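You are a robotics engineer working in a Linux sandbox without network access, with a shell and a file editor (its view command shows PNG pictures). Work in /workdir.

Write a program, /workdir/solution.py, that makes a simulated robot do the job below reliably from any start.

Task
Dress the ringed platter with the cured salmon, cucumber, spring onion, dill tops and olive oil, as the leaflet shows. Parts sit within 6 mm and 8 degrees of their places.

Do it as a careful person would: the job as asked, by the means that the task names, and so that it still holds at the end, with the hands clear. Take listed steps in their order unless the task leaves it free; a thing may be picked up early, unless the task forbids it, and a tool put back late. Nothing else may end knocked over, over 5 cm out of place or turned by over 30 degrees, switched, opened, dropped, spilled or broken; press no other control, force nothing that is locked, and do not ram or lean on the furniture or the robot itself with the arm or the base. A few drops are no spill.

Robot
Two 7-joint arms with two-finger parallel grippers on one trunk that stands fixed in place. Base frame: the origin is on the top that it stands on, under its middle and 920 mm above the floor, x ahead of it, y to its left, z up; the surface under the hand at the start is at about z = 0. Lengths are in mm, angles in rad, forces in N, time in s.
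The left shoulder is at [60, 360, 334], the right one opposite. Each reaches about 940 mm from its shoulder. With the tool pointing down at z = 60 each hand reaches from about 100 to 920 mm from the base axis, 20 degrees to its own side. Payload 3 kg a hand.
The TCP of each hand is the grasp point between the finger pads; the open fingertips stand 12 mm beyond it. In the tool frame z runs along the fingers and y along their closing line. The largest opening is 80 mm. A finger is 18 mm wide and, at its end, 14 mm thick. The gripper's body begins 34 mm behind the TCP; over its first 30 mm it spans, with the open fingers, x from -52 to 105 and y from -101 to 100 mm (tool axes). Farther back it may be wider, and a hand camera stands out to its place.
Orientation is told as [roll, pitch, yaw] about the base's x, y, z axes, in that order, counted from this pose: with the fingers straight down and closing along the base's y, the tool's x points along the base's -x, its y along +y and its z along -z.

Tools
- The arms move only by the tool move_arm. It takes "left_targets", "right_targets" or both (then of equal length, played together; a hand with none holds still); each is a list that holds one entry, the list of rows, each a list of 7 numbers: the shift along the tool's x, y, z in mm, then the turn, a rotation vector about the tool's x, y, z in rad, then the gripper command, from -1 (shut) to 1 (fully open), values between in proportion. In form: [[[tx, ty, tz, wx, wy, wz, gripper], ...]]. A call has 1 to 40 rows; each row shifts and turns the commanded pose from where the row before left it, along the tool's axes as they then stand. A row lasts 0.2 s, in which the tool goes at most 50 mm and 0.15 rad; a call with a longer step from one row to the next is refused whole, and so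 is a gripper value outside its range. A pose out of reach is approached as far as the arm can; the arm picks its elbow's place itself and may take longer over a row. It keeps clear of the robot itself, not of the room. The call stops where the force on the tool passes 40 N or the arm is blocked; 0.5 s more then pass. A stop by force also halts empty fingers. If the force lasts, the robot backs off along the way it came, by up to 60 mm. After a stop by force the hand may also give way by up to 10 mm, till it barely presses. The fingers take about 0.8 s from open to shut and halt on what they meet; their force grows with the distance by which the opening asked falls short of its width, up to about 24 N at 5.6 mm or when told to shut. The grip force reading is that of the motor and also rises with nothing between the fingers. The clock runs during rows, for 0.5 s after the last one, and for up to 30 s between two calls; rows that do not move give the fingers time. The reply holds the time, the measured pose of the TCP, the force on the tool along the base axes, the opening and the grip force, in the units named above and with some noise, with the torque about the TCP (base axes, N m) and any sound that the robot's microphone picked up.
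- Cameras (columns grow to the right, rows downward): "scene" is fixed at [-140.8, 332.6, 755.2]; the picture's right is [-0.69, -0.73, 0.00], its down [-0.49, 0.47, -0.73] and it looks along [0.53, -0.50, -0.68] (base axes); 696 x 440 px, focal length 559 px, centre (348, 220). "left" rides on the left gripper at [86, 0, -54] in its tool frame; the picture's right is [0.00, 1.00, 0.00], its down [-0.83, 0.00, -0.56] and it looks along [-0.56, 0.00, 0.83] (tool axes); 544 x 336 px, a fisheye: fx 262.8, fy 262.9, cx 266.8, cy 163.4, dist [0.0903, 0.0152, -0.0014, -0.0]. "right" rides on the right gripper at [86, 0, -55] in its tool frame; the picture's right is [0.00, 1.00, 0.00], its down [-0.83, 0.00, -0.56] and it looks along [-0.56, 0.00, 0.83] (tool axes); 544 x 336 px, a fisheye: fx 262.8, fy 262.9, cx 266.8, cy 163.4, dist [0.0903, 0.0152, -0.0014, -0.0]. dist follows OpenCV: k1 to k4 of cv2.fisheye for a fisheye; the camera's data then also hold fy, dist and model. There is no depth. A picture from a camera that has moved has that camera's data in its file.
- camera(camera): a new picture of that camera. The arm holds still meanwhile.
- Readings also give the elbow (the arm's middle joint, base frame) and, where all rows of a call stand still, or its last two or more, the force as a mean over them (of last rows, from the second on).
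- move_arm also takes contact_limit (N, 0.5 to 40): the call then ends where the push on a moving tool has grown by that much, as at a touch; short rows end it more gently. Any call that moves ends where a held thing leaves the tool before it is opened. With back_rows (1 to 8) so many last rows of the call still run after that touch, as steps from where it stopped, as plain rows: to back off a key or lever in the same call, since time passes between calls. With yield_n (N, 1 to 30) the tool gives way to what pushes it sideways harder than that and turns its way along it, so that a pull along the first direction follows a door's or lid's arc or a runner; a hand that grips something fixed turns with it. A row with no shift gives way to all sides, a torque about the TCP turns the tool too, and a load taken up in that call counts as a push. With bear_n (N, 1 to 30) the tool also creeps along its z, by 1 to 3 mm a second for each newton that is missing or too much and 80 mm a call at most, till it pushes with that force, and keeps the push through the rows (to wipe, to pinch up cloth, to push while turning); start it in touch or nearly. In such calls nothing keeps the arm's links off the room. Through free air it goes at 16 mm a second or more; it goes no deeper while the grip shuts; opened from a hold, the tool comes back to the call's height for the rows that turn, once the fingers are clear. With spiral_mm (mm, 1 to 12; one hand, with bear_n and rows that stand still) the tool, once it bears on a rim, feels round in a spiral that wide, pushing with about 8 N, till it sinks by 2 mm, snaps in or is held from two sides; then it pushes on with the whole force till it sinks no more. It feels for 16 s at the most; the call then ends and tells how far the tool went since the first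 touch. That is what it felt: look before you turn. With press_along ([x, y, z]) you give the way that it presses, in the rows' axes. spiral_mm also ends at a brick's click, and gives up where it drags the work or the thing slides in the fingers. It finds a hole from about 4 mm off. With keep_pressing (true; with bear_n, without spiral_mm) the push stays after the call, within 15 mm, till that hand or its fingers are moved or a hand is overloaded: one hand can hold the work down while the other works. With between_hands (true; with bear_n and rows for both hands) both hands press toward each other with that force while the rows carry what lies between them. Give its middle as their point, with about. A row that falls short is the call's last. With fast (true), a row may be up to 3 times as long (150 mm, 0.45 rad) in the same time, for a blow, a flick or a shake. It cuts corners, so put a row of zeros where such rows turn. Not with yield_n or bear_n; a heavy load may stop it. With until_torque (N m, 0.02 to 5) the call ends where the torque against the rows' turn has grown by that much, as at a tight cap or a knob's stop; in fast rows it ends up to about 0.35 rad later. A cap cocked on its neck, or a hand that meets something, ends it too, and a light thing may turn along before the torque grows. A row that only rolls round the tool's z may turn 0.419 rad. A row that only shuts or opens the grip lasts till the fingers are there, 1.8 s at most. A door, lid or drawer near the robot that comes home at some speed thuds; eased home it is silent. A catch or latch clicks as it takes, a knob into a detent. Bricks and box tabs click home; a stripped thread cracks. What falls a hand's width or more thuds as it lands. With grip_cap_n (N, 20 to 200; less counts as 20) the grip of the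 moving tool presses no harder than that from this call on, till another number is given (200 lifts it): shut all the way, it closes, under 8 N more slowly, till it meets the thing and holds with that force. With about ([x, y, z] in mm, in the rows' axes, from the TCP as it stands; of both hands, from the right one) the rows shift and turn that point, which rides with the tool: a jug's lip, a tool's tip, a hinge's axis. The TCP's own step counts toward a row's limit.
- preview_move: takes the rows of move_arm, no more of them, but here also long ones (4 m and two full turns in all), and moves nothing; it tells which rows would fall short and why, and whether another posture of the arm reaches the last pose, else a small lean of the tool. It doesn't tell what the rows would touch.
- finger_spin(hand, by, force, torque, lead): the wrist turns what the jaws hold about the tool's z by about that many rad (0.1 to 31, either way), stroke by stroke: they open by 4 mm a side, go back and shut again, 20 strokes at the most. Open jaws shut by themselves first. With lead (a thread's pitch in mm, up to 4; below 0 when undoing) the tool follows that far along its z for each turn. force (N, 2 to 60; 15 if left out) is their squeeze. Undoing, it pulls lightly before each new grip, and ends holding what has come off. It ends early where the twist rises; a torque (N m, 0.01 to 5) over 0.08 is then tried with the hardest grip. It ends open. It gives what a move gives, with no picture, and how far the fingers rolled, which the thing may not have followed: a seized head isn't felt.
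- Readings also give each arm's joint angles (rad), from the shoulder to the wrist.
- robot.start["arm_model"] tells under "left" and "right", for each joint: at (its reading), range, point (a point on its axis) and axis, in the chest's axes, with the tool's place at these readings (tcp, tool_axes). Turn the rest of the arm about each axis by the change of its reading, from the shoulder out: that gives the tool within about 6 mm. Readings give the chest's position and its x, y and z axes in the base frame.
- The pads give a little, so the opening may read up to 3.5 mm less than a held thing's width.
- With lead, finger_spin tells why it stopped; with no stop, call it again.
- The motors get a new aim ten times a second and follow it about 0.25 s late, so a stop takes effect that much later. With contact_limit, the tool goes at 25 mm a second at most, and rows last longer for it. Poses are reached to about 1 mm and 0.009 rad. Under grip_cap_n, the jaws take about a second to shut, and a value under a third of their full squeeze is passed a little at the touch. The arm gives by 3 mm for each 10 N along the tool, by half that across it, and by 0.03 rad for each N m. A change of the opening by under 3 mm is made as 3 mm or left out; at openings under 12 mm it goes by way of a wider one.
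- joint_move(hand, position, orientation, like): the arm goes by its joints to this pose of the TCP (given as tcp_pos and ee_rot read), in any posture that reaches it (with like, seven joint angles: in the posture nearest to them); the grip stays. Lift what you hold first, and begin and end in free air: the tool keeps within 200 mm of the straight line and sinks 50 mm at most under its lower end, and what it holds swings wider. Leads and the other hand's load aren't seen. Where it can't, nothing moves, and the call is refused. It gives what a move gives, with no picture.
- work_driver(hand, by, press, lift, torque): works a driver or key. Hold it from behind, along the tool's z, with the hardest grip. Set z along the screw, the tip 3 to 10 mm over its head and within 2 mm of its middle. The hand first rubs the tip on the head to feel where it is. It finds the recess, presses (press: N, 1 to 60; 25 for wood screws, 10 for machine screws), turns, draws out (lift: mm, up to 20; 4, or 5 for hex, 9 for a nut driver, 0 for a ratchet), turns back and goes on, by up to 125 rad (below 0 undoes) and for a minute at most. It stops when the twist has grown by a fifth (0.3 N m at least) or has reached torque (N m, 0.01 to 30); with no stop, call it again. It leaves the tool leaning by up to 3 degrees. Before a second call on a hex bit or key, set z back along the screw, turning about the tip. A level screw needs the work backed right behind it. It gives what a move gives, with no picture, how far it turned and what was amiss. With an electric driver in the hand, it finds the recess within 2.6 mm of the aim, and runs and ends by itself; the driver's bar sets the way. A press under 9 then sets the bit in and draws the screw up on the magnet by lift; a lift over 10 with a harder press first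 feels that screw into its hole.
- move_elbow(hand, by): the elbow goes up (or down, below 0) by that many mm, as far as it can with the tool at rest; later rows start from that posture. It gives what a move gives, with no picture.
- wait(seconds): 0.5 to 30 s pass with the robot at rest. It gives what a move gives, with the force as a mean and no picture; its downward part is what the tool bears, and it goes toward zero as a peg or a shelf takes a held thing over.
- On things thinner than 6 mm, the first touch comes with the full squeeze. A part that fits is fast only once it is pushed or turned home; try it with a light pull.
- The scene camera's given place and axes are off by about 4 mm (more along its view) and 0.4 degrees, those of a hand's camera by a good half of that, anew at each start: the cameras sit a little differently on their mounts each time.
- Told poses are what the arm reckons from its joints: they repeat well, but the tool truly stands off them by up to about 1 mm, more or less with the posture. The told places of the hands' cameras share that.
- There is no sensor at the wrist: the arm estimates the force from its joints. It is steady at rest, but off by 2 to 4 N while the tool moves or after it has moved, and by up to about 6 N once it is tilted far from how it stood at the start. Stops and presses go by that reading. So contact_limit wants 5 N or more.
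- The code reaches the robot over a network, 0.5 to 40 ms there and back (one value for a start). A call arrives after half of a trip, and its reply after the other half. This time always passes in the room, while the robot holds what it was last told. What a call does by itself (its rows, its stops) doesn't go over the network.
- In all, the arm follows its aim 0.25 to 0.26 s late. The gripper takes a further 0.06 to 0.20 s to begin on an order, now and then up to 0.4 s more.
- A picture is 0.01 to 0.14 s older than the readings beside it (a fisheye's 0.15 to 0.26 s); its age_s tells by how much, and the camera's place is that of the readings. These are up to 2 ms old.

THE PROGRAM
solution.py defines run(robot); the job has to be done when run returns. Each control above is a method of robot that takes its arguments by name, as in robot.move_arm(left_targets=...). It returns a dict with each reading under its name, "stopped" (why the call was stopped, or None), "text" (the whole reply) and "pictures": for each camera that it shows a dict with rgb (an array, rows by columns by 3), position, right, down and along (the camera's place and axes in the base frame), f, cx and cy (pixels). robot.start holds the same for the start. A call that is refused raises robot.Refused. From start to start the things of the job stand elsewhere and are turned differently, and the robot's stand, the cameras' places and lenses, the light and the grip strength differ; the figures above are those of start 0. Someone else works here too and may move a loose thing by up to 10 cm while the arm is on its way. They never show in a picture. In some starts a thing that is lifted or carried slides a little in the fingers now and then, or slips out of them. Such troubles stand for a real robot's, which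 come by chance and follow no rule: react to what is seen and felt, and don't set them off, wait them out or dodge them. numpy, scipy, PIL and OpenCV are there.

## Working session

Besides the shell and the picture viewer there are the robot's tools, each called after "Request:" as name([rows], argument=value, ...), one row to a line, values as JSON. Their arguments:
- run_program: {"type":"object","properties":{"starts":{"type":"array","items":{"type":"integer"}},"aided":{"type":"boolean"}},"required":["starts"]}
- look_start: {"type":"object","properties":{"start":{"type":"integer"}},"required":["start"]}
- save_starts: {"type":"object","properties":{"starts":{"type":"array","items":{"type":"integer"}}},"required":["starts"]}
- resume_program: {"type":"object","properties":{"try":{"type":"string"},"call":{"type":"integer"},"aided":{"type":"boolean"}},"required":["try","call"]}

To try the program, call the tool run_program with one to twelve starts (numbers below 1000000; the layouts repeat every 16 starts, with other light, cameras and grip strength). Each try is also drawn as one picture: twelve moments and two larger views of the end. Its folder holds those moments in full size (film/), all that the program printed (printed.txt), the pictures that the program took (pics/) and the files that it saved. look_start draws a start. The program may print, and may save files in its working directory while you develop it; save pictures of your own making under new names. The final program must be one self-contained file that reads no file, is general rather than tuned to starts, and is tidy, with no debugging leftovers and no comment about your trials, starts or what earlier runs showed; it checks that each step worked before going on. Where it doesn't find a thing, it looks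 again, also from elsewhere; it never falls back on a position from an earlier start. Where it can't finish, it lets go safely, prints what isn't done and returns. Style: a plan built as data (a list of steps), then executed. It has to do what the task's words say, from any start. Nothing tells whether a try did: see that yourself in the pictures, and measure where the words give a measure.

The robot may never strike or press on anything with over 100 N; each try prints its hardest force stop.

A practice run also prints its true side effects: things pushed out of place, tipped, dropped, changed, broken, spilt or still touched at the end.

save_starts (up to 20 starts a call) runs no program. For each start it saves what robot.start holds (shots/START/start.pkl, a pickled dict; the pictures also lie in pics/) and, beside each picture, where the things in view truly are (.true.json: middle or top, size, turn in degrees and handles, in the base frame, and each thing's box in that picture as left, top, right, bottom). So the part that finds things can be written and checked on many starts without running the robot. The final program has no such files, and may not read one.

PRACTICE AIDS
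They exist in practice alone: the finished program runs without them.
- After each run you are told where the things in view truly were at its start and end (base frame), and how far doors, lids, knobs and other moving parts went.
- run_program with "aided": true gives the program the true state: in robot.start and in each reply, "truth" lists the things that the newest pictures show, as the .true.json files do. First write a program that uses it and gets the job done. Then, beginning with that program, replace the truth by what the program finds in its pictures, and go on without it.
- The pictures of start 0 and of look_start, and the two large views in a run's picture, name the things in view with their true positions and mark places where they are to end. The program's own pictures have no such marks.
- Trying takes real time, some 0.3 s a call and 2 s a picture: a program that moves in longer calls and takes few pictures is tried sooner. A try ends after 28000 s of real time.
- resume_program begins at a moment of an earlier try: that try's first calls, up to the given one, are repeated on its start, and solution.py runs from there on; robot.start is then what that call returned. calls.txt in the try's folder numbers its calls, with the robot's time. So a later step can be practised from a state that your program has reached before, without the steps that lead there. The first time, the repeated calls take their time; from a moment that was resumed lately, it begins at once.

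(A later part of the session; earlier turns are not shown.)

```bash
cd /workdir/dev; cat src/52_fit.py src/54_detect.py
```

```text
# ---------------------------------------------------------------- measuring a part

# How far a guess may be off: sideways, in height, in tilt; and how far to search for edges.
Doubt = namedtuple("Doubt", "sideways height tilt reaches")
ROUGH = Doubt(12.0, 4.0, 20 * DEG, (9, 6, 4, 2.5, 2))
CLOSE = Doubt(4.0, 4.0, 12 * DEG, (5, 3, 2))
LEVEL = Doubt(8.0, 0.02, 0.02 * DEG, (5, 3, 2))
SOCKETED = Doubt(4.0, 0.02, 1 * DEG, (4, 2))
Edges = namedtuple("Edges", "points spots normals weights")


def silhouette(part, view):
    """Points of the part's frame that outline its colour in the view, and their pixel normals."""
    points = np.vstack([circle(radius, height, 40) for height, radius in part.kind.outline])
    spots = view.project(carried(part.frame, points)).astype(np.float32)
    if part.kind is OIL:
        seen = [cv2.pointPolygonTest(spots[40:] if k < 40 else spots[:40], spot.tolist(), False) > 0
                for k, spot in enumerate(spots)]
        if sum(seen) < 8:
            return np.zeros((0, 3)), np.zeros((0, 2))
        points, spots = points[seen], spots[seen]
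    hull = cv2.convexHull(spots, returnPoints=False)[:, 0]
    hull = np.r_[hull, hull[0]]
    way = np.r_[0, np.cumsum(norm(np.diff(spots[hull], axis=0)))]
    marks = np.linspace(0, way[-1], 72, endpoint=False)
    piece = np.searchsorted(way, marks, "right") - 1
    normals = unit(spots[hull[piece + 1]] - spots[hull[piece]])[:, ::-1] * [1, -1]
    points = np.stack([np.interp(marks, way, column) for column in points[hull].T], -1)
    real = points[:, 2] < (part.kind.outline[-1][0] - 0.1 if part.kind.slender else np.inf)
    return points[real], normals[real]


def colour_edges(part, view, reach):
    """Where the part's colour ends, searched across its expected outline."""
    points, normals = silhouette(part, view)
    spots = view.project(carried(part.frame, points))
    size = view.pixel_size(part.middle)
    steps = np.arange(-int(2 * reach / size) - 8, int(2 * reach / size) + 9) / 2
    lines = spots[:, None] + steps[:, None] * normals[:, None]
    kernel = np.r_[np.ones(6), 0, -np.ones(6)] / 6
    fall = ndimage.correlate1d(sample(view.mask(part.kind.colour), lines), kernel, mode="nearest")
    best = (fall * (1 - 0.5 * (steps / steps[-1]) ** 2)).argmax(1)
    change = norm(ndimage.gaussian_filter1d(sample(view.rgb, lines), 1.2, axis=1, order=1))
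    change = change ** 4 * np.exp(-((steps - steps[best, None] + 0.3) / 1.7) ** 2) + 1e-12
    spots = spots + ((change * steps).sum(1) / change.sum(1))[:, None] * normals
    return Edges(points, spots, normals, ramp(fall[np.arange(len(best)), best], 0.25, 0.6))


def rim_band(part, view, reach):
    """Where the bright rim on top of a cup or dish is seen."""
    height, radius, width = part.kind.rim
    outward = circle(1.0, 0, 48)
    steps = np.arange(-reach - width, reach + width + 0.01, 0.25)
    lines = view.project(carried(part.frame, outward[:, None] * (radius + steps)[:, None]
                                 + height * UP))
    level = np.sqrt(sample(view.rgb, lines) @ ([0.0, 0.4, 0.6] / view.lens.white))
    rise = ndimage.gaussian_filter1d(level, 2.0, order=1, mode="nearest")
    half = round(2 * width)
    band = np.sqrt(np.maximum(rise[:, :-2 * half], 0) * np.maximum(-rise[:, 2 * half:], 0))
    band *= 1 - 0.5 * (steps[half:-half] / steps[half]) ** 2
    spots = lines[np.arange(len(lines)), half + band.argmax(1)]
    ring = lines[:, len(steps) // 2]
    along = unit(np.roll(ring, 1, 0) - np.roll(ring, -1, 0))
    return Edges(radius * outward + height * UP, spots, along[:, ::-1] * [1, -1],
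                 ramp(band.max(1), 0.004, 0.015))


def seen_edges(part, view, scene, reach, but):
    """All edges of the part that nothing hides in the view."""
    found = [colour_edges(part, view, reach)]
    if part.kind.rim and angle_between(view.eye - part.at(part.kind.height), part.axis) < 62 * DEG:
        found.append(rim_band(part, view, reach))
    edges = Edges(*(np.concatenate(column) for column in zip(*found)))
    points = carried(part.frame, edges.points)
    clear = view.shows(points) & view.shows(points, edges.spots)
    clear &= ~scene.hides(points, view.eye, but)
    return Edges(*(column[clear] for column in edges))


def fit(guess, views, scene, doubt, but=()):
    """The part as the views show it, and the share of its edges that bear this out."""
    scales = np.array([doubt.sideways, doubt.sideways, doubt.height, doubt.tilt, doubt.tilt])
    across = guess.frame[:3, :2]

    def changed(values):
        change = values * scales
        spin = rotation_matrix(across @ change[3:])
        return pose(guess.middle + change[:3], spin) @ pose(-guess.middle)

    def misses(values, seen):
        frame = changed(values)
        return np.concatenate([((view.project(carried(frame, edges.points)) - edges.spots)
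                                * edges.normals).sum(-1) / blur for view, edges, blur in seen])

    values = np.zeros(5)
    for reach in doubt.reaches:
        part, seen = guess.moved(changed(values)), []
        back = inverse(changed(values)) @ part.frame
        for view in views:
            edges = seen_edges(part, view, scene, reach, but)
            blur = np.hypot(0.7, 0.6 / view.pixel_size(part.middle))
            seen.append((view, edges._replace(points=carried(back, edges.points)), blur))
        if sum(len(edges.points) for _, edges, _ in seen) < 12:
            return guess, 0.0
        weights = np.concatenate([edges.weights for _, edges, _ in seen])
        for _ in range(4):
            miss = misses(values, seen)
            slopes = np.stack([misses(values + 0.01 * e, seen) - miss for e in np.eye(5)], 1) / 0.01
            trust = 0.2 * weights / (1 + (miss / (0.6 * reach)) ** 2)
            values = values - np.linalg.solve(slopes.T * trust @ slopes + np.eye(5),
                                              slopes.T * trust @ miss + values)
    agreement = weights * np.exp(-(misses(values, seen) / 2) ** 2)
    return guess.moved(changed(values)), agreement.mean()


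def overlaps(parts, views, scene, but=()):
    """How well each of some accounts of one part covers the patch of its colour, from 0 to 1."""
    shared, joint = np.zeros(len(parts)), np.full(len(parts), 1e-6)
    for view in views:
        drawn = np.zeros((len(parts), *view.rgb.shape[:2]), np.uint8)
        for image, part in zip(drawn, parts):
            crown = [circle(radius, height, 12) for height, radius in part.kind.crown]
            for points in [silhouette(part, view)[0], np.reshape(crown, (-1, 3))]:
                points = carried(part.frame, points)
                points = points[scene.rack_distance(points) > -1]
                if len(points):
                    spots = (8 * view.project(points)).astype(np.int32)
                    cv2.fillConvexPoly(image, cv2.convexHull(spots), 1, shift=3)
        size = view.pixel_size(parts[0].middle)
        window = cv2.dilate(drawn.max(0), np.ones((3, 3)), iterations=1 + int(9 / size))
        window = (window * view.unexplained(scene, but) > 0) & (view.clear_depth > 1000)
        seen, drawn = view.mask(parts[0].kind.colour)[window], drawn[:, window]
        shared += size * np.minimum(drawn, seen).sum(1)
        joint += size * np.maximum(drawn, seen).sum(1)
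    return shared / joint
# ---------------------------------------------------------------- finding parts

VOXEL = 4.0
FAIR_AGREEMENT = 0.45


def carve(views, points, colour, scene):
    """How surely each point lies in something of the colour that is none of the known parts."""
    flat = points.reshape(-1, 3)
    hits, misses, open_ = np.zeros(len(flat)), np.zeros(len(flat)), np.arange(len(flat))
    for view in views:
        spots = view.project(flat[open_])
        shown = view.shows(flat[open_], spots)
        weight = sample(view.unexplained(scene), spots[shown])
        value = sample(cv2.dilate(view.mask(colour), np.ones((2, 2))), spots[shown] + 0.5)
        hits[open_[shown]] += weight * value
        misses[open_[shown]] += weight * (1 - value)
        open_ = open_[misses[open_] < 3.5 + 2 * hits[open_]]
    return (hits / (hits + misses + 0.01) * ramp(hits, 1.0, 1.5)).reshape(points.shape[:-1])


def best_views(views, point, count=5):
    """Views that show the surroundings of the point from near by and from different sides."""
    around = point + circle(22, 0, 8)
    worth = np.array([view.shows(around).mean() ** 2 / view.pixel_size(point) for view in views])
    lines = np.array([view.eye - point for view in views])
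    chosen = []
    while len(chosen) < count and worth.max() > 0.01:
        chosen.append(views[worth.argmax()])
        worth *= ramp(angle_between(lines, lines[worth.argmax()]), 0, 30 * DEG)
    return chosen


def face_colours(part, views, height, radii):
    """Colours on rings across the part at that height, from the view that faces them best."""
    outward = part.axis * np.sign(height - part.kind.height / 2)
    points = carried(part.frame, circle(np.array(radii)[:, None, None], height, 36))
    facing = [np.cos(angle_between(view.eye - part.middle, outward)) * view.shows(points).mean()
              for view in views]
    view = views[np.argmax(facing)]
    return sample(view.rgb, view.project(points)) * 100 / view.lens.white


def paleness(part, views):
    """How pale the green on top of the part is: a cup's cut face is, a curl's skin is not."""
    r, g, b = np.moveaxis(face_colours(part, views, 25, (15, 17, 19, 21)), -1, 0)
    return np.median((b / (g + 5) * (b < 0.9 * g)).max(0))


def turned_round(part):
    return Part(part.kind, part.at(part.kind.outline[-1][0]), -part.axis)


def flat_end_down(part, views):
    """A lying salmon roll, with its foot at the end that is smooth."""
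    roughness = [np.log(face_colours(part, views, height, (7, 9, 11))[..., 0] + 6).std()
                 for height, _ in part.kind.outline]
    return part if roughness[0] < roughness[1] else turned_round(part)


def settled(part, views, scene, but=()):
    """A part that seems to stand level or in the rack, taken as standing exactly so."""
    if part.kind.slender:
        if part.tilt < 25 * DEG:
            foot = np.r_[part.middle[:2], RACK_FLOOR]
            if scene.rack_distance(foot[None])[0] < 0:
                return fit(Part(part.kind, foot, UP), views, scene, SOCKETED, but)[0]
        return part
    ground = scene.support(part.foot[None])[0]
    ends = np.array([part.foot, part.at(part.kind.height)])
    lying = np.r_[part.middle[:2], ground + part.kind.outline[0][1]]
    if abs(part.axis[2]) < 0.2 and norm(part.middle - lying) < 4 and not np.ptp(scene.support(ends)):
        axis = unit(part.axis * [1, 1, 0])
        return Part(part.kind, lying - axis * part.kind.height / 2, axis)
    level = np.ptp(scene.support(part.foot + circle(0.3 * part.kind.radius, 0, 8))) == 0
    if part.tilt > (10 if level else 6) * DEG or abs(part.foot[2] - ground) > 3.5:
        return part
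    if scene.support(part.foot + circle(part.kind.radius - 2, 0, 16)).max() > ground:
        return part
    return fit(Part(part.kind, np.r_[part.middle[:2], ground], UP), views, scene, LEVEL, but)[0]


def round_part_at(middle, kind, views, scene):
    """The best account of a round part at about that place, and how well it agrees."""
    def attempt(kind, axis):
        return fit(Part(kind, middle - axis * kind.height / 2, axis), views, scene, ROUGH)

    part, agreement = attempt(kind, UP)
    if kind is CURL:
        cup, as_cup = attempt(CUP, UP)
        if paleness(part, views) + as_cup - agreement > 0.22:
            part, agreement = cup, as_cup
    if kind is SALMON or part.kind is CURL and agreement < 0.55:
        lying = max((attempt(kind, axis) for axis in circle(1.0, 0, 8)[:4]), key=lambda f: f[1])
        if lying[1] > agreement + 0.04:
            part, agreement = lying
    if part.tilt > 130 * DEG:
        part = turned_round(part)
    return part, agreement


def find_round_parts(views, scene, points, kind):
    """Enter in the scene the parts of the kind's colour and size that it lacks."""
    filled = carve(views, points, kind.colour, scene) * scene.may_hold_part(points)
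    sides = np.array([1.25 * kind.radius, 1.25 * kind.radius, 4 if kind is OIL else 16]) / VOXEL
    if kind is OIL:
        sides[:2] = 4
    solid = ndimage.uniform_filter(filled, sides.round()) > 0.68
    score = ndimage.gaussian_filter(filled, kind.radius / VOXEL / 2, mode="constant") * solid
    raised = points[..., 2] - scene.support(points[:, :, :1]) - kind.height / 2
    score *= np.where(np.abs(raised) < 6, 2, 1)
    while score.max() > 0:
        index = np.unravel_index(score.argmax(), score.shape)
        middle = points[index] - UP * (raised[index] if abs(raised[index]) < 6 else 0)
        score *= norm((points - middle) * [1, 1, 0.4]) > 1.3 * kind.radius
        part, agreement = round_part_at(middle, kind, best_views(views, middle), scene)
        part.agreement = agreement
        if agreement > FAIR_AGREEMENT and scene.has_room_for(part):
            scene.parts.append(part)


def longest_streak(filled, points):
    """The two ends of the best filled straight line of voxels, or None."""
    seeds = np.argwhere(filled > 0.6)
    if not len(seeds):
        return None
    seeds = seeds[::1 + len(seeds) // 1500]
    rise = (np.arange(300) + 0.5) / 300
    ways = heading(2.4 * np.arange(300)) * np.sqrt(1 - rise ** 2)[:, None] + rise[:, None] * UP
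    soft = 0.7 * filled + 0.3 * ndimage.gaussian_filter(filled, 1.0)

    def along(seed, way, steps):
        index = seed[..., None, :] + way[..., None, :] * steps[:, None]
        return ndimage.map_coordinates(soft, np.moveaxis(index, -1, 0), order=1)

    score = along(seeds[:, None], ways, np.linspace(-6.5, 6.5, 10)).mean(-1)
    k, j = np.unravel_index(score.argmax(), score.shape)
    if score[k, j] < 0.33:
        return None
    steps = np.arange(0, 14, 0.5)
    ends = [sign * steps[np.cumsum(along(seeds[k], sign * ways[j], steps) - 0.3).argmax()]
            for sign in (-1, 1)]
    return [points[tuple(seeds[k])] + VOXEL * end * ways[j] for end in ends]


def find_parts_in_rack(views, scene, points):
    """Enter in the scene the parts in the holes of the rack that it lacks."""
    for foot in carried(scene.rack, np.array([(x, 0, RACK_FLOOR) for x in RACK_HOLES])):
        stalk = foot + circle(1.5, 0, 4) + UP * np.arange(26, 56, 3)[:, None, None]
        if (norm(points[..., 0, :] - foot).min() < 10 and scene.has_room_for(Part(ONION, foot, UP))
                and carve(views, stalk, "green", scene).mean() > 0.5):
            near = best_views(views, foot + 40 * UP)
            guesses = [fit(Part(kind, foot, UP), near, scene, SOCKETED)[0] for kind in (ONION, DILL)]
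            cover = overlaps(guesses, near, scene)
            if cover.max() > 0.25:
                scene.parts.append(guesses[cover.argmax()])
                guesses[cover.argmax()].cover = cover


def find_slender_parts(views, scene, points):
    """Enter in the scene the onion brushes and dill tops that it lacks."""
    filled = carve(views, points, "green", scene) * scene.may_hold_part(points)
    while (ends := longest_streak(filled, points)) is not None:
        middle, axis = np.mean(ends, 0), unit(ends[1] - ends[0] + 1e-3 * UP)
        near = best_views(views, middle)
        guesses = [Part(kind, head - way * (kind.height + 1), way) for kind in (ONION, DILL)
                   for head, way in zip(ends, (-axis, axis))]
        guesses = [fit(guess, near, scene, ROUGH)[0] for guess in guesses]
        guesses = [replace(guess, foot=guess.at(shift)) for guess in guesses
                   for shift in range(-32, 25, 4)]
        cover = overlaps(guesses, near, scene)
        part, agreement = fit(guesses[cover.argmax()], near, scene, CLOSE)
        part.cover = cover.reshape(4,-1).max(1)
        streak = Part(ONION, middle - axis * ONION.height / 2, axis)
        filled *= streak.distance(points) > 1
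        part.agreement = agreement
        if agreement > FAIR_AGREEMENT and scene.has_room_for(part):
            scene.parts.append(part)
            left = filled > 0.1
            filled[left] = carve(views, points[left], "green", scene)


def find_parts(views, scene, low, high):
    """Enter in the scene all parts between two corners of the counter that it lacks."""
    points = np.stack(np.mgrid[low[0]:high[0]:VOXEL, low[1]:high[1]:VOXEL, 2:96:VOXEL], -1)
    known = len(scene.parts)
    for kind in (CURL, SALMON, OIL):
        find_round_parts(views, scene, points, kind)
    if scene.rack is not None:
        find_parts_in_rack(views, scene, points)
    find_slender_parts(views, scene, points)
    for part in scene.parts[known:]:
        measure(part, views, scene)
    for part in scene.parts[known:][::-1]:
        if not scene.has_room_for(part):
            scene.parts.remove(part)


def is_gone(part, views, scene):
    """Whether a view has a free sight of where the part was, and does not show it there."""
    if part.kind.slender:
        core = np.array([part.at(h) for h in np.linspace(4, 0.85 * part.kind.height, 16)])
    else:
        height = part.kind.outline[0][0] + 3 if part.kind is OIL else 0.75 * part.kind.height
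        core = carried(part.frame, circle(0.55 * part.kind.radius, height, 16))
    shares = []
    for view in views:
        free = view.shows(core) & ~scene.hides(core, view.eye, [part])
        if free.sum() > 5:
            mask = cv2.dilate(view.mask(part.kind.colour), np.ones((5, 5)))
            shares.append(sample(mask, view.project(core[free])).mean())
    return bool(shares) and np.mean(shares) < 0.6


def measure(part, views, scene):
    """Bring a part of the scene up to date, and tell whether the views bear it out."""
    views = best_views(views, part.middle)
    found, agreement = fit(part, views, scene, CLOSE, [part])
    part.agreement = agreement
    if agreement < FAIR_AGREEMENT:
        return False
    found = settled(found, views, scene, [part])
    part.foot, part.axis = found.foot, found.axis
    return True
```

```bash
cd /workdir/dev; cat src/60_arm.py
```

```text
# ---------------------------------------------------------------- moving an arm

BODY_MARGIN = 33.0    # what the robot keeps between its own links
ROOM_MARGIN = 18.0    # kept from the things on the counter while travelling
TRAVEL_FLOOR = 50.0   # nothing travels lower than this
TOUCH_FORCE = 5.0
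JOINT_WEIGHTS = np.array([1.0, 1.0, 1.0, 1.0, 0.7, 0.7, 0.45])
EASY_POSTURE = np.array([0, -0.3, 0, 2.3, 0, 1.1, 0])


class Arm:
    """One arm of the robot: its readings, its moves and the checks before them."""

    def __init__(self, robot, side, scene):
        self.robot, self.side, self.scene = robot, side, scene
        self.other = None
        self.load = None   # the part in the fingers, in the tool frame
        start = robot.start
        self.chain = Chain(start["arm_model"][side], np.array(start["chest position"]))
        scene.columns.append(self.chain.shoulder[:2])
        self.read(start)
        self.asked_gap = min(self.gap, 80.0)
        self.lens = Lens(start["pictures"][side])
        self.mount = inverse(self.tool) @ camera_pose(start["pictures"][side])
        self.fixtures = np.vstack([MAST, [*start["pictures"]["scene"]["position"], 25]])
        self.parked = EASY_POSTURE + [0, -0.25, 0, 0, 0, 0.25, 0]
        self.parked[0] = 0.8 * self.chain.signs[0] * np.sign(self.chain.shoulder[1])
        self.random = np.random.default_rng(0)

    def read(self, reply):
        turned = Rotation.from_euler("xyz", reply[f"{self.side}_ee_rot"]).as_matrix()
        self.tool = pose(reply[f"{self.side}_tcp_pos"], turned @ DOWNWARD)
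        self.q = np.array(reply[f"{self.side}_joint angles"])
        self.gap = reply[f"{self.side}_finger_gap"]
        self.grip_force = reply[f"{self.side}_grip_force"]
        return reply

    # -- checks

    def body_gap(self, q, other_q):
        """The least gap between this arm and the rest of the robot, for each posture."""
        chain, other = self.chain, self.other.chain
        balls = chain.balls(q)
        moving = chain.owner >= 2
        rest = np.vstack([np.c_[other.balls(other_q), other.radii], self.fixtures])
        return np.minimum(chain.own_gap(balls),
                          ball_gap(balls[..., moving, :], chain.radii[moving],
                                   rest[:, :3], rest[:, 3]))

    def column_gap(self, tools):
        hand = self.chain.hand
        return (self.scene.column_distance(carried(tools, hand[:, :3])) - hand[:, 3]).min(-1)

    def link_gap(self, q):
        """The least gap between the links behind the hand and the things on the counter."""
        links = (self.chain.owner >= 3) & (self.chain.owner <= 7)
        gaps = self.scene.distance(self.chain.balls(q)[..., links, :]) - self.chain.radii[links]
        return gaps.min(-1)

    def hand_gaps(self, tools, opening, but=()):
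        """The least gaps of the fingers and of the hand's body, for each tool pose."""
        hand = self.chain.hand
        fingers = self.scene.distance(carried(tools, finger_points(opening)), but)
        body = self.scene.distance(carried(tools, hand[:, :3]), but) - hand[:, 3]
        return fingers.min(-1), body.min(-1)

    def travel_room(self, tools, load, but=()):
        """By how much the hand and its load exceed the room that they need to travel."""
        fingers = beads([((0, -46, 0), (0, 46, 0), 13)])
        balls = np.vstack([self.chain.hand, fingers] + ([load.balls()] if load else []))
        points = carried(tools, balls[:, :3])
        room = np.minimum(self.scene.distance(points, but) - ROOM_MARGIN,
                          points[..., 2] - TRAVEL_FLOOR)
        return (room - balls[:, 3]).min(-1)

    def slack(self, q):
        """By how much each posture exceeds all margins for travelling."""
        tools = self.chain.tool_pose(q)
        slack = [self.body_gap(q, self.other.q) - BODY_MARGIN, self.link_gap(q) - ROOM_MARGIN,
                 self.travel_room(tools, self.load)]
        if self.load and self.load.kind is OIL:
            slack.append(7 - angle_between(tools[..., :3, :3] @ self.load.axis, UP) / DEG)
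        return np.stack(slack, -1)

    def ranked_postures(self, tools, costs, near=None):
        """Postures for the tool poses, the handiest first, in batches of (postures, numbers)."""
        best = np.argsort(costs)[:min(250, np.isfinite(costs).sum())]
        q, index = self.chain.postures(tools[best])
        index = best[index]
        way = norm((q - (self.q if near is None else near)) * JOINT_WEIGHTS)
        strain = 0.5 * np.abs(q[:, 2]) + 0.25 * np.abs(q[:, 4])
        strain += 3 * np.maximum(0.35 - self.chain.leeway(q), 0)
        order = np.argsort(costs[index] + 0.5 * way + strain)[:6000]
        for k in range(0, len(order), 40):
            yield q[order[k:k + 40]], index[order[k:k + 40]]

    # -- travelling by the joints

    def route(self, goal):
        """Postures that lead to the goal by straight joint moves, or None."""
        floor = np.minimum(self.slack(np.array([self.q, goal])).min(0) - 2, -2)

        def passable(a, b):
            q = np.linspace(a, b, 3 + int(norm((b - a) * JOINT_WEIGHTS) / 0.04))
            path = self.chain.tool_pose(q)[:, :3, 3]
            stray = norm(path - np.linspace(path[0], path[-1], len(path))).max()
            sink = min(path[0, 2], path[-1, 2]) - path[:, 2].min()
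            return stray < 150 and sink < 30 and (self.slack(q) > floor).all()

        if passable(self.q, goal):
            return [goal]
        ends = np.array([self.q, goal])
        outward = unit((self.chain.tool_pose(ends)[:, :3, 3] - self.chain.shoulder) * [1, 1, 0])
        nodes = [ends, EASY_POSTURE[None]]
        for shift in (UP * 120, UP * 60 + outward * 120):
            raised = self.chain.follow(ends, shift, 3)[0][:, 1:]
            nodes.append(np.linspace(raised[0], raised[1], 5).reshape(-1, 7))
        nodes = np.vstack(nodes)
        spread = self.random.uniform(0.05, 0.5, (400, 1)) * self.random.normal(size=(400, 7))
        extra = np.vstack([nodes[2:], self.level_postures(ends),
                           nodes[self.random.integers(len(nodes), size=400)] + spread])
        extra = extra[self.chain.leeway(extra) > 0.08]
        nodes = np.vstack([ends, extra[(self.slack(extra) > 0).all(-1)]])
        lengths = norm((nodes[:, None] - nodes) * JOINT_WEIGHTS)
        costs = lengths + 0.15 * lengths ** 2 + 0.3
        costs[0, 1] = costs[1, 0] = np.inf
        checked = set()
        for _ in range(400):
            total, before = dijkstra(costs, indices=0, return_predecessors=True)
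            if np.isinf(total[1]):
                break
            path = [1]
            while path[0] != 0:
                path.insert(0, before[path[0]])
            for a, b in zip(path, path[1:]):
                if (a, b) not in checked and not passable(nodes[a], nodes[b]):
                    costs[a, b] = costs[b, a] = np.inf
                    break
                checked.add((a, b))
            else:
                return list(nodes[path[1:]])
        return None

    def level_postures(self, ends):
        """Postures above the way between two others, with the tool tilted as at its end."""
        first, last = self.chain.tool_pose(ends)
        share = self.random.uniform(size=(40, 1))
        places = first[:3, 3] + share * (last - first)[:3, 3]
        places += self.random.uniform((0, -40, 10), (90, 40, 80), (40, 3))
        spins = turn(UP, self.random.uniform(-np.pi, np.pi, 40))
        q, index = self.chain.postures(pose(places, spins @ last[:3, :3]))
        between = ends[0] + share[index] * (ends[1] - ends[0])
        return q[np.argsort(norm((q - between) * JOINT_WEIGHTS))[:160:2]]

    def travel(self, goal):
        route = self.route(goal)
        if route is None:
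            raise Setback(f"no clear way for the {self.side} arm")
        for q in route:
            tool = self.chain.tool_pose(q)
            angles = Rotation.from_matrix(tool[:3, :3] @ DOWNWARD).as_euler("xyz")
            try:
                reply = self.robot.joint_move(hand=self.side, position=tool[:3, 3].tolist(),
                                              orientation=angles.tolist(), like=q.tolist())
            except self.robot.Refused as refusal:
                raise Setback(f"the {self.side} arm refused a move: {refusal}") from None
            if self.read(reply)["stopped"]:
                raise Setback(f"the {self.side} arm {reply['stopped']}")

    def travel_to_any(self, tools, costs):
        """Go to the handiest of the tool poses that is clear, and return its number."""
        setback, tries = Setback(f"no clear posture for the {self.side} arm"), 0
        roomy = (self.travel_room(tools, self.load) > 4) & (self.column_gap(tools) > BODY_MARGIN)
        for q, index in self.ranked_postures(tools, np.where(roomy, costs, np.inf)):
            clear = np.flatnonzero((self.slack(q) > 4).all(-1))
            if len(clear):
                try:
                    self.travel(q[clear[0]])
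                    return index[clear[0]]
                except Setback as reason:
                    setback, tries = reason, tries + 1
                    if tries == 3:
                        break
        raise setback

    def park(self):
        """Go high up to the arm's own side, unless it is there."""
        if np.abs(self.q - self.parked).max() > 0.2:
            self.travel(self.parked)

    # -- straight moves and the grip

    def rows(self, target, pace):
        """Rows for a straight move from where the tool is, `pace` mm a row at most."""
        change = inverse(self.tool) @ target
        spin = rotation_vector(change[:3, :3])
        count = int(np.clip(np.ceil(max(norm(change[:3, 3]) / pace, norm(spin) / 0.08)), 1, 40))
        return [[*(rotation_matrix(-spin * k / count) @ change[:3, 3] / count).tolist(),
                 *(spin / count).tolist(), self.asked_gap / 40 - 1] for k in range(count)]

    def play(self, rows, **options):
        return self.read(self.robot.move_arm(**{f"{self.side}_targets": [rows]}, **options))

    def reaches(self, target):
        reply = self.robot.preview_move(**{f"{self.side}_targets": [self.rows(target, 40)]})
        return "fall short" not in reply["text"]

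    def move(self, target, pace=25.0):
        return self.play(self.rows(target, pace))["stopped"]

    def feel(self, target, pace=5.0, force=TOUCH_FORCE):
        """Move slowly, and tell whether a touch ended the move."""
        return bool(self.play(self.rows(target, pace), contact_limit=force)["stopped"])

    def set_gap(self, *gaps):
        gaps = np.clip(gaps, 0, 80).tolist()
        self.asked_gap = gaps[-1]
        self.play([[0, 0, 0, 0, 0, 0, gap / 40 - 1] for gap in gaps])

    def squeeze(self, kind, width):
        """Close step by step on a part till the grip is as firm as its kind allows."""
        gap = width - 0.5 * kind.squeeze / kind.stiffness
        while gap > 0.55 * width:
            self.set_gap(*([gap] if self.asked_gap - gap > 3.1 else [self.asked_gap + 3.2, gap]))
            if self.grip_force > 0.65 * kind.squeeze:
                return
            gap -= max(0.4, (kind.squeeze - self.grip_force) / kind.stiffness)
        raise Setback(f"the fingers missed the {kind.name}")

    # -- looking

    def look(self):
        self.read(self.robot.wait(seconds=0.5))
        picture = self.robot.camera(camera=self.side)["pictures"][self.side]
        own = self.chain.owner <= 5
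        bodies = np.vstack([np.c_[self.chain.balls(self.q), self.chain.radii][own], MAST,
                            np.c_[self.other.chain.balls(self.other.q), self.other.chain.radii]])
        return View(picture, self.lens, self.tool, self.gap, bodies)

    def look_down(self, eye, bearing):
        """A picture straight down from `eye`, its long side about along the bearing."""
        options = [(side + off, lean) for side in (-90, 90) for off in (-30, 0, 30)
                   for lean in (38, 25)]
        rotations = np.array([attitude(bearing + yaw * DEG, lean * DEG) for yaw, lean in options])
        costs = np.array([abs(abs(yaw) - 90) / 20 - lean / 10 for yaw, lean in options])
        self.travel_to_any(pose(eye - rotations @ self.mount[:3, 3], rotations), costs)
        return self.look()

    def look_at(self, target, distance, slant, unlike=(), toward=None):
        """A picture of the target from about that far, and about `slant` off the vertical.

        It is taken from another side than the views in `unlike`, and by preference from
        the side `toward`.
        """
        options = [(heading(side * DEG), step) for side in range(0, 360, 20) for step in range(4)]
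        sides, steps = (np.array(column) for column in zip(*options))
        slants = (slant + 8 * DEG * steps)[:, None]
        lines = np.sin(slants) * sides + np.cos(slants) * UP
        eyes = target + lines * (distance * (1 + 0.11 * steps))[:, None]
        costs = 1.3 * steps + (0 if toward is None else 1.5 * angle_between(sides, toward))
        for view in unlike:
            costs += 9 * np.maximum(1.3 * slant - angle_between(lines, view.eye - target), 0)
        sight = target + np.linspace(0.3, 1, 12)[:, None] * (eyes - target)[:, None]
        costs += 20 * (self.scene.column_distance(sight).min(-1) < 25)
        hand = self.other.chain.hand
        costs += 6 * (ball_gap(sight, 0, carried(self.other.tool, hand[:, :3]), hand[:, 3]) < 10)
        if self.scene.leaflet is not None:
            costs += 20 * (self.scene.leaflet_distance(sight).min(-1) < 10)
            aimed_at = [part for part in self.scene.parts if norm(part.middle - target) < 20]
            near = target + circle(12, -3, 6)
            costs += [4 * self.scene.hides(near, eye, aimed_at).mean() for eye in eyes]
        turns = [(attitude(yaw * DEG, lean * DEG), abs(lean) / 80)
                 for yaw in range(0, 360, 20) for lean in (-50, -35, -18, 0, 16, 32)]
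        rotations = np.array([rotation for rotation, _ in turns])
        tools = pose(eyes[:, None] - rotations @ self.mount[:3, 3], rotations)
        spot = self.lens.project(carried(inverse(tools @ self.mount), target[None])[..., 0, :])
        off = norm((spot - self.lens.centre - (0, -35)) / (130, 65))
        costs = costs[:, None] + [cost for _, cost in turns] + 0.6 * off
        self.travel_to_any(tools[off < 1], costs[off < 1])
        return self.look()
```

```bash
cd /workdir/dev; cat src/70_grasp.py; cat x_collect.py; cat t11.py
```

```text
# ---------------------------------------------------------------- choosing a grasp

FINGER_MARGIN, HAND_MARGIN = 1.2, 4.0

# A tool pose, the posture at the free point above it, and the way from that pose to that point.
Approach = namedtuple("Approach", "tool posture way cost")
# How a hand takes a part, and for which goal.
Grasp = namedtuple("Grasp", "arm approach width opening goal cost")


def spare_opening(kind):
    """By how much the fingers open beyond a part to pass it."""
    return 17.0 if kind is DILL else 14.0 if kind is ONION else 10.0


def side_holds(kind):
    """Tool poses in a part's frame that close across its axis, and the cost of each."""
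    low, high = kind.handle
    pitch, height, offset = (grid.ravel() for grid in np.meshgrid(
        np.arange(-90, 91, 6) * DEG, np.arange(low + 5, high + 7, 2), (-10, -5, 0, 5, 10)))
    frames = pose(np.c_[offset, 0 * offset, height], attitude(0, pitch))
    x, _, z = np.moveaxis(carried(inverse(frames), UP * np.arange(low, high + 1)[:, None]), -1, 0)
    contact = ((np.abs(x) < 8) & (z > -7.5) & (z < 11)).sum(-1)
    costs = 3 * ramp(contact, 15, 0) + np.abs(offset) / 5 + (pitch / (42 * DEG)) ** 2
    if kind.slender:
        costs += np.abs(height - (low + high) / 2) / 6 + 2.5 * (pitch > 15 * DEG)
    hand = beads(HAND_CAPSULES)
    room = Part(kind, np.zeros(3), UP).distance(carried(frames, hand[:, :3])) - hand[:, 3]
    keep = (contact >= 6) & (room.min(-1) > 5)
    return frames[keep], costs[keep]


def end_holds(kind):
    """Tool poses in a round part's frame that close on its two ends, and the cost of each."""
    axes = np.array([[0, 1, 0], [0, 0, 1], [1, 0, 0.0]]).T
    shifts = np.array([(-short, aside, kind.height / 2 - 0.5)
                       for short in (0, 5, 9) for aside in (-5, 0, 5)])
    frames = np.concatenate([pose(shifts, axes), pose(shifts, axes @ turn(UP, np.pi))])
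    return frames, 2 + norm(frames[:, :2, 3]) / 7


def clearance_costs(arm, tools, opening, but):
    """A cost for the narrowness round each tool pose; infinite where the hand does not fit."""
    costs = np.full(len(tools), np.inf)
    lowest = carried(tools, finger_points(opening)[:18])[..., 2].min(-1)
    fits = np.flatnonzero((lowest > FINGER_MARGIN) & (arm.column_gap(tools) > BODY_MARGIN - 3))
    fingers, body = arm.hand_gaps(tools[fits], opening, but)
    costs[fits] = np.where((fingers > FINGER_MARGIN) & (body > HAND_MARGIN),
                           1.2 * ramp(fingers, 4, 1) + 0.8 * ramp(body, 16, 4), np.inf)
    return costs


def find_approach(arm, tools, costs, opening, load_of, but):
    """The cheapest of the tool poses that the arm can reach in a straight move, or None."""
    for q, index in arm.ranked_postures(tools, costs, EASY_POSTURE):
        free = (arm.body_gap(q, arm.other.parked) > BODY_MARGIN) & (arm.link_gap(q) > 8)
        for posture, k in list(zip(q[free], index[free]))[::4]:
            tool, load = tools[k], load_of(tools[k])
            rise = unit(UP - tool[2, 1] * tool[:3, 1])
            for way in [rise] + [-tool[:3, 2]] * int(arm.column_gap(tool) < 80):
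                lengths = np.arange(55, 140, 10)
                room = arm.travel_room(shifted(tool, way * lengths[:, None]), load, but)
                way = way * lengths[np.argmax(room > 0)]
                (track,), (good,) = arm.chain.follow(posture[None], way, 5)
                passing = shifted(tool, way * np.array([0.1, 0.25, 0.5, 0.75])[:, None])
                if (good and room.max() > 0
                        and arm.body_gap(track, arm.other.parked).min() > BODY_MARGIN
                        and np.isfinite(clearance_costs(arm, passing, opening, but)).all()):
                    strain = 3 * max(0.35 - arm.chain.leeway(track).min(), 0)
                    return Approach(tool, track[-1], way, costs[k] + strain)
    return None


@dataclass
class Seat:
    """A goal: the part stands upright with its foot at a point."""
    foot: np.ndarray
    cost = 0.0

    def tools(self, load, count=36):
        """Tool poses that bring the load there, and the cost of each."""
        upright = swing(DOWNWARD @ load.axis, UP) @ DOWNWARD
        rotations = turn(UP, np.arange(count) * 2 * np.pi / count) @ upright
        return pose(self.foot - rotations @ load.foot, rotations), np.zeros(count)


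@dataclass
class Stopover:
    """A goal: the part stands or lies on a free spot, from where it is easier to take."""
    spots: np.ndarray
    standing: bool
    cost = 6.0

    def tools(self, load, count=12):
        kind = load.kind
        leans = np.arange(-42, 43, 3) * DEG
        tilts = angle_between(attitude(0, leans) @ load.axis, UP)
        resting = 0 if self.standing else (78 if kind is DILL else 90) * DEG
        fall = np.abs(tilts - resting)
        costs = np.where(fall < 22 * DEG, (fall / (12 * DEG)) ** 2 + (leans / 0.7) ** 2, np.inf)
        best = np.argsort(costs)[:4]
        rotations = attitude(np.arange(count)[:, None] * 2 * np.pi / count, leans[best])
        corners = np.vstack([circle(radius, height, 16)
                             for height, radius in kind.outline + kind.crown])
        corners = carried(pose(rotation=rotations) @ load.frame, corners)
        under = (rotations @ load.middle) * [1, 1, 0] + (corners[..., 2:].min(-2) - 0.7) * UP
        spots = self.spots[:count // 4]
        tools = pose(spots[:, None, None] - under, rotations)
        costs = np.broadcast_to(costs[best] + 0.3 * np.arange(len(spots))[:, None, None],
                                tools.shape[:3])
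        return tools.reshape(-1, 4, 4), costs.ravel()


def free_spots(arm, part):
    """Level spots with room all round that are handy for the arm, the best first."""
    scene = arm.scene
    cells = map_points(0)[::3, ::3].reshape(-1, 3)
    cells[:, 2] = scene.support(cells)
    level = np.maximum(-map_lookup(scene.boards, cells), map_lookup(scene.bare, cells) - 10)
    room = [scene.rack_distance(cells), scene.leaflet_distance(cells)]
    room += [norm(cells[:, :2] - middle) - radius + 15 for middle, radius, _ in scene.discs()]
    room += [other.distance(cells + 15 * UP) for other in scene.parts if other is not part]
    room = np.min(room, 0)
    reach = norm((cells - arm.chain.shoulder)[:, :2])
    need = part.kind.height / 2 + 12
    score = np.minimum(room, 100) + np.minimum(level, need + 15) - np.abs(reach - 430) / 6
    score[(level < need) | (room < need + 12) | (reach < 270) | ~scene.in_work_area(cells)] = -np.inf
    spots = []
    while len(spots) < 3 and np.isfinite(score.max()):
        spots.append(cells[score.argmax()])
        score[norm(cells - spots[-1]) < 70] = -np.inf
    return np.reshape(spots, (-1, 3))


def find_delivery(arm, load, opening, goal, but=()):
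    """How the arm brings its load to the goal, or None."""
    tools, costs = goal.tools(load)
    costs = costs + clearance_costs(arm, tools, opening, but)
    return find_approach(arm, tools, costs, opening, lambda tool: load, but)


def find_grasp(arm, part, goal, by_ends=False, shunned=()):
    """How the arm takes the part so that it can bring it to the goal, or None."""
    kind = part.kind
    holds, hold_costs = end_holds(kind) if by_ends else side_holds(kind)
    width = kind.height if by_ends else kind.width
    opening = width + spare_opening(kind)
    level = unit(np.cross(UP, part.axis + [1e-6, 0, 0]))
    frame = pose(part.foot, np.c_[np.cross(level, part.axis), level, part.axis])
    tools = frame @ pose(rotation=turn(UP, np.arange(0, 360, 15) * DEG)) @ holds[:, None]
    lean = angle_between(tools[..., :3, 2], -UP)
    costs = hold_costs[:, None] + 0.7 * (lean / (42 * DEG)) ** 2 + 4 * np.abs(tools[..., 2, 1])
    costs[lean > 66 * DEG] = np.inf
    for tool in shunned:
        costs += 3 * ramp(np.abs(tools[..., :3, :3] - tool[:3, :3]).max((-1, -2)), 0.5, 0.1)

    def load_of(tool):
        return part.moved(inverse(tool))

    totals = np.full(costs.shape, np.inf)
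    for k in np.argsort(costs.min(1)):
        if costs[k].min() >= totals.min() + 2.5:
            break
        tried = np.isfinite(costs[k])
        taking = clearance_costs(arm, tools[k, tried], opening, [part])
        if np.isfinite(taking).any():
            ends, end_costs = goal.tools(load_of(tools[k, 0]), 12)
            giving = (end_costs + clearance_costs(arm, ends, opening, [part])).min(initial=np.inf)
            totals[k, tried] = costs[k, tried] + taking + giving
    for _ in range(6):
        approach = find_approach(arm, tools.reshape(-1, 4, 4), totals.ravel(), opening, load_of,
                                 [part])
        if approach is None:
            return None
        delivery = find_delivery(arm, load_of(approach.tool), opening, goal, [part])
        if delivery:
            return Grasp(arm, approach, width, opening, goal,
                         approach.cost + delivery.cost + goal.cost)
        axes = inverse(tools[:, 0])[:, :3, :3] @ part.axis
        totals[angle_between(axes, load_of(approach.tool).axis) < 8 * DEG] = np.inf
    return None


def plan_grasp(arms, part, seat, shunned):
    """The best way to take the part: straight to its seat, or else by way of a free spot."""
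    best = None
    lying = part.tilt > 45 * DEG
    options = [(None, False)] + [(True, False)] * (not part.kind.slender) + [(False, False)] * int(lying)
    options += [(False, True)] * int(lying and not part.kind.slender)
    for standing, by_ends in options:
        for arm in arms:
            goal = seat if standing is None else Stopover(free_spots(arm, part), standing)
            if best is None or best.cost > goal.cost + 4:
                grasp = find_grasp(arm, part, goal, by_ends, shunned)
                if grasp and (best is None or grasp.cost + 0.7 < best.cost):
                    best = grasp
        if best and standing is not None:
            break
    if best is None:
        raise Setback(f"no hand can take the {part.kind.name} where it is")
    return best
import pickle,time
LOG=[]
class View:
    def __init__(s,picture,lens,tool,gap,bodies):
        s.eye=np.array(picture['position']); LOG.append(dict(picture=picture,tool=tool,gap=gap,bodies=bodies.astype(np.float32),tag=TAG[0],side=TAG[1],truth=TAG[2]))
TAG=[None,None,None]
def run(robot):
    cam=robot.camera; T={}
    def note(d):
        for t in d.get('truth',[]): T.setdefault((t['name'],tuple(np.round(np.array(t['centre'])/1).tolist())),t)
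    note(robot.start)
    def camera(camera):
        d=cam(camera=camera);TAG[1]=camera;TAG[2]=d.get('truth');note(d);return d
    robot.camera=camera
    t0=time.time();c0=time.process_time()
    scene=Scene();L,R=Arm(robot,'left',scene),Arm(robot,'right',scene);L.other=R;R.other=L
    P=np.array([t for t in T.values() if 'platter' in t['name']][0]['centre'])*[1,1,0]
    try:
        L.park();TAG[0]='survey'
        for x,y in ((480,-400),(340,-280),(480,-130),(340,20)):
            R.look_down(np.array([x,y,440.]),90*DEG)
        scene.platter=pose(P);scene.leaflet=pose(P+[217,-20,0]);scene.boards=np.full(MAP_SHAPE,50.)
        scene.parts=[Part(DILL,np.array(t['centre'])*[1,1,0],UP) for t in T.values() if 'onion' in t['name']]
        for A in (L,R):
            A.other.park();V=[];TAG[0]='cal'
            for d,s in ((270,15),(200,35),(200,35),(220,30)):
                V.append(A.look_at(P+UP*14,d,s*DEG,V[1:]))
        done=[];TAG[0]='sweep'
        for x,y in ((130,-280),(-40,-200),(130,-100),(-80,-10),(130,80),(-100,170),(170,260),(-60,330),(200,370)):
            try: R.look_down(P+[x,y,290],0)
            except Setback as e: print(x,y,e)
        for t in sorted(T.values(),key=lambda t:np.arctan2(t['centre'][1]-P[1],t['centre'][0]-P[0])):
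            c=np.array(t['centre'])
            if not any(k in t['name'] for k in ('cucumber c','cucumber r','salmon r','dill t','onion b','oil d')) or any(norm(c-x)<12 for x in done): continue
            done.append(c);TAG[0]=t;V=[]
            try:
                for k in range(2): V.append(R.look_at(c,175,32*DEG,V))
                if 'salmon' in t['name'] and t['tilt']>50:
                    V=[]
                    for k in range(5): V.append(R.look_at(c,165,50*DEG,V))
            except Setback as e: print('setback',t['name'],c,e)
    finally:
        pickle.dump((LOG,list(T.values())),open('log.pkl','wb'));print(len(LOG),time.time()-t0,time.process_time()-c0)
from data import *
from lib import *
import time,sys,os
np.set_printoptions(precision=1,suppress=True,linewidth=160)
class Rb: pass
def cached(s):
    f=f'/tmp/scene{s}.pkl'
    if not os.path.exists(f):
        L,T,sc,V=scene_of(s);y=sc.platter[1,3]
        find_parts(V,sc,(90,y-370),(760,y+440));print(s,len(sc.parts),*compare(sc.parts,T),sep='\n')
        for p in sc.parts:
            C=[e['v'] for e in L if isinstance(e['tag'],dict) and norm(e['tag']['centre']-p.middle)<20]
            if C: measure(p,C,sc)
            if p.kind is SALMON and p.tilt>1:
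                print('rough',[np.log(face_colours(p,C,h,(7,9,11))[...,0]+6).std() for h in (0,27)]);q=flat_end_down(p,C);p.foot,p.axis=q.foot,q.axis
        pickle.dump(sc,open(f,'wb'))
    sc=pickle.load(open(f,'rb'))
    for p in sc.parts: p.kind={k.name:k for k in KIND.values()}[p.kind.name]
    return sc
def desc(g,p):
    t=g.approach.tool;l=p.moved(inverse(t));h=carried(inverse(p.frame),t[None,:3,3])[0]
    return f"{g.arm.side[0]} {type(g.goal).__name__}{getattr(g.goal,'standing','')} cost {g.cost:.1f} lean {angle_between(t[:3,2],-UP)/DEG*np.sign(t[2,0]):.0f} axis {np.degrees(np.arctan2(l.axis[0],-l.axis[2])):.0f} h {h[2]:.0f} off {norm(h[:2]):.0f} w {g.width} way {g.approach.way.round()}"
def one(s):
    sc=cached(s);r=Rb();r.start=pickle.load(open(f'../shots/{s%16}/start.pkl','rb'));sc.columns=[]
    R,L=Arm(r,'right',sc),Arm(r,'left',sc);R.other=L;L.other=R;out=[f'== {s}']
    for kind,rings in ((OIL,[None]),(CUP,(0,2,4)),(CURL,(1,3,5)),(SALMON,(0,2,4)),(ONION,(1,3,5)),(DILL,(0,2,4))):
        for ring,p in zip(rings,[p for p in sc.parts if p.kind is kind]):
            foot=sc.platter[:3,3]+(0 if ring is None else 68*heading(ring*np.pi/3))+UP*(18 if kind in(SALMON,DILL) else 9)
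            t=time.time()
            try: g=plan_grasp((R,L),p,Seat(foot),[]);d=desc(g,p)
            except Setback as e: g=None;d=str(e)
            if g is None or g.cost>{DILL:3.6,SALMON:3}.get(kind,2) or time.time()-t>8 or s==16: out.append(f'{kind.name[-6:]} {p.middle.round()} t{p.tilt/DEG:.0f} {d} {time.time()-t:.1f}s')
            p.foot,p.axis=foot,UP
    return '\n'.join(out)
if __name__=='__main__':
    from multiprocessing import Pool
    for r in Pool(2).imap(one,[int(a) for a in sys.argv[1:]] or RUNS): print(r)
```

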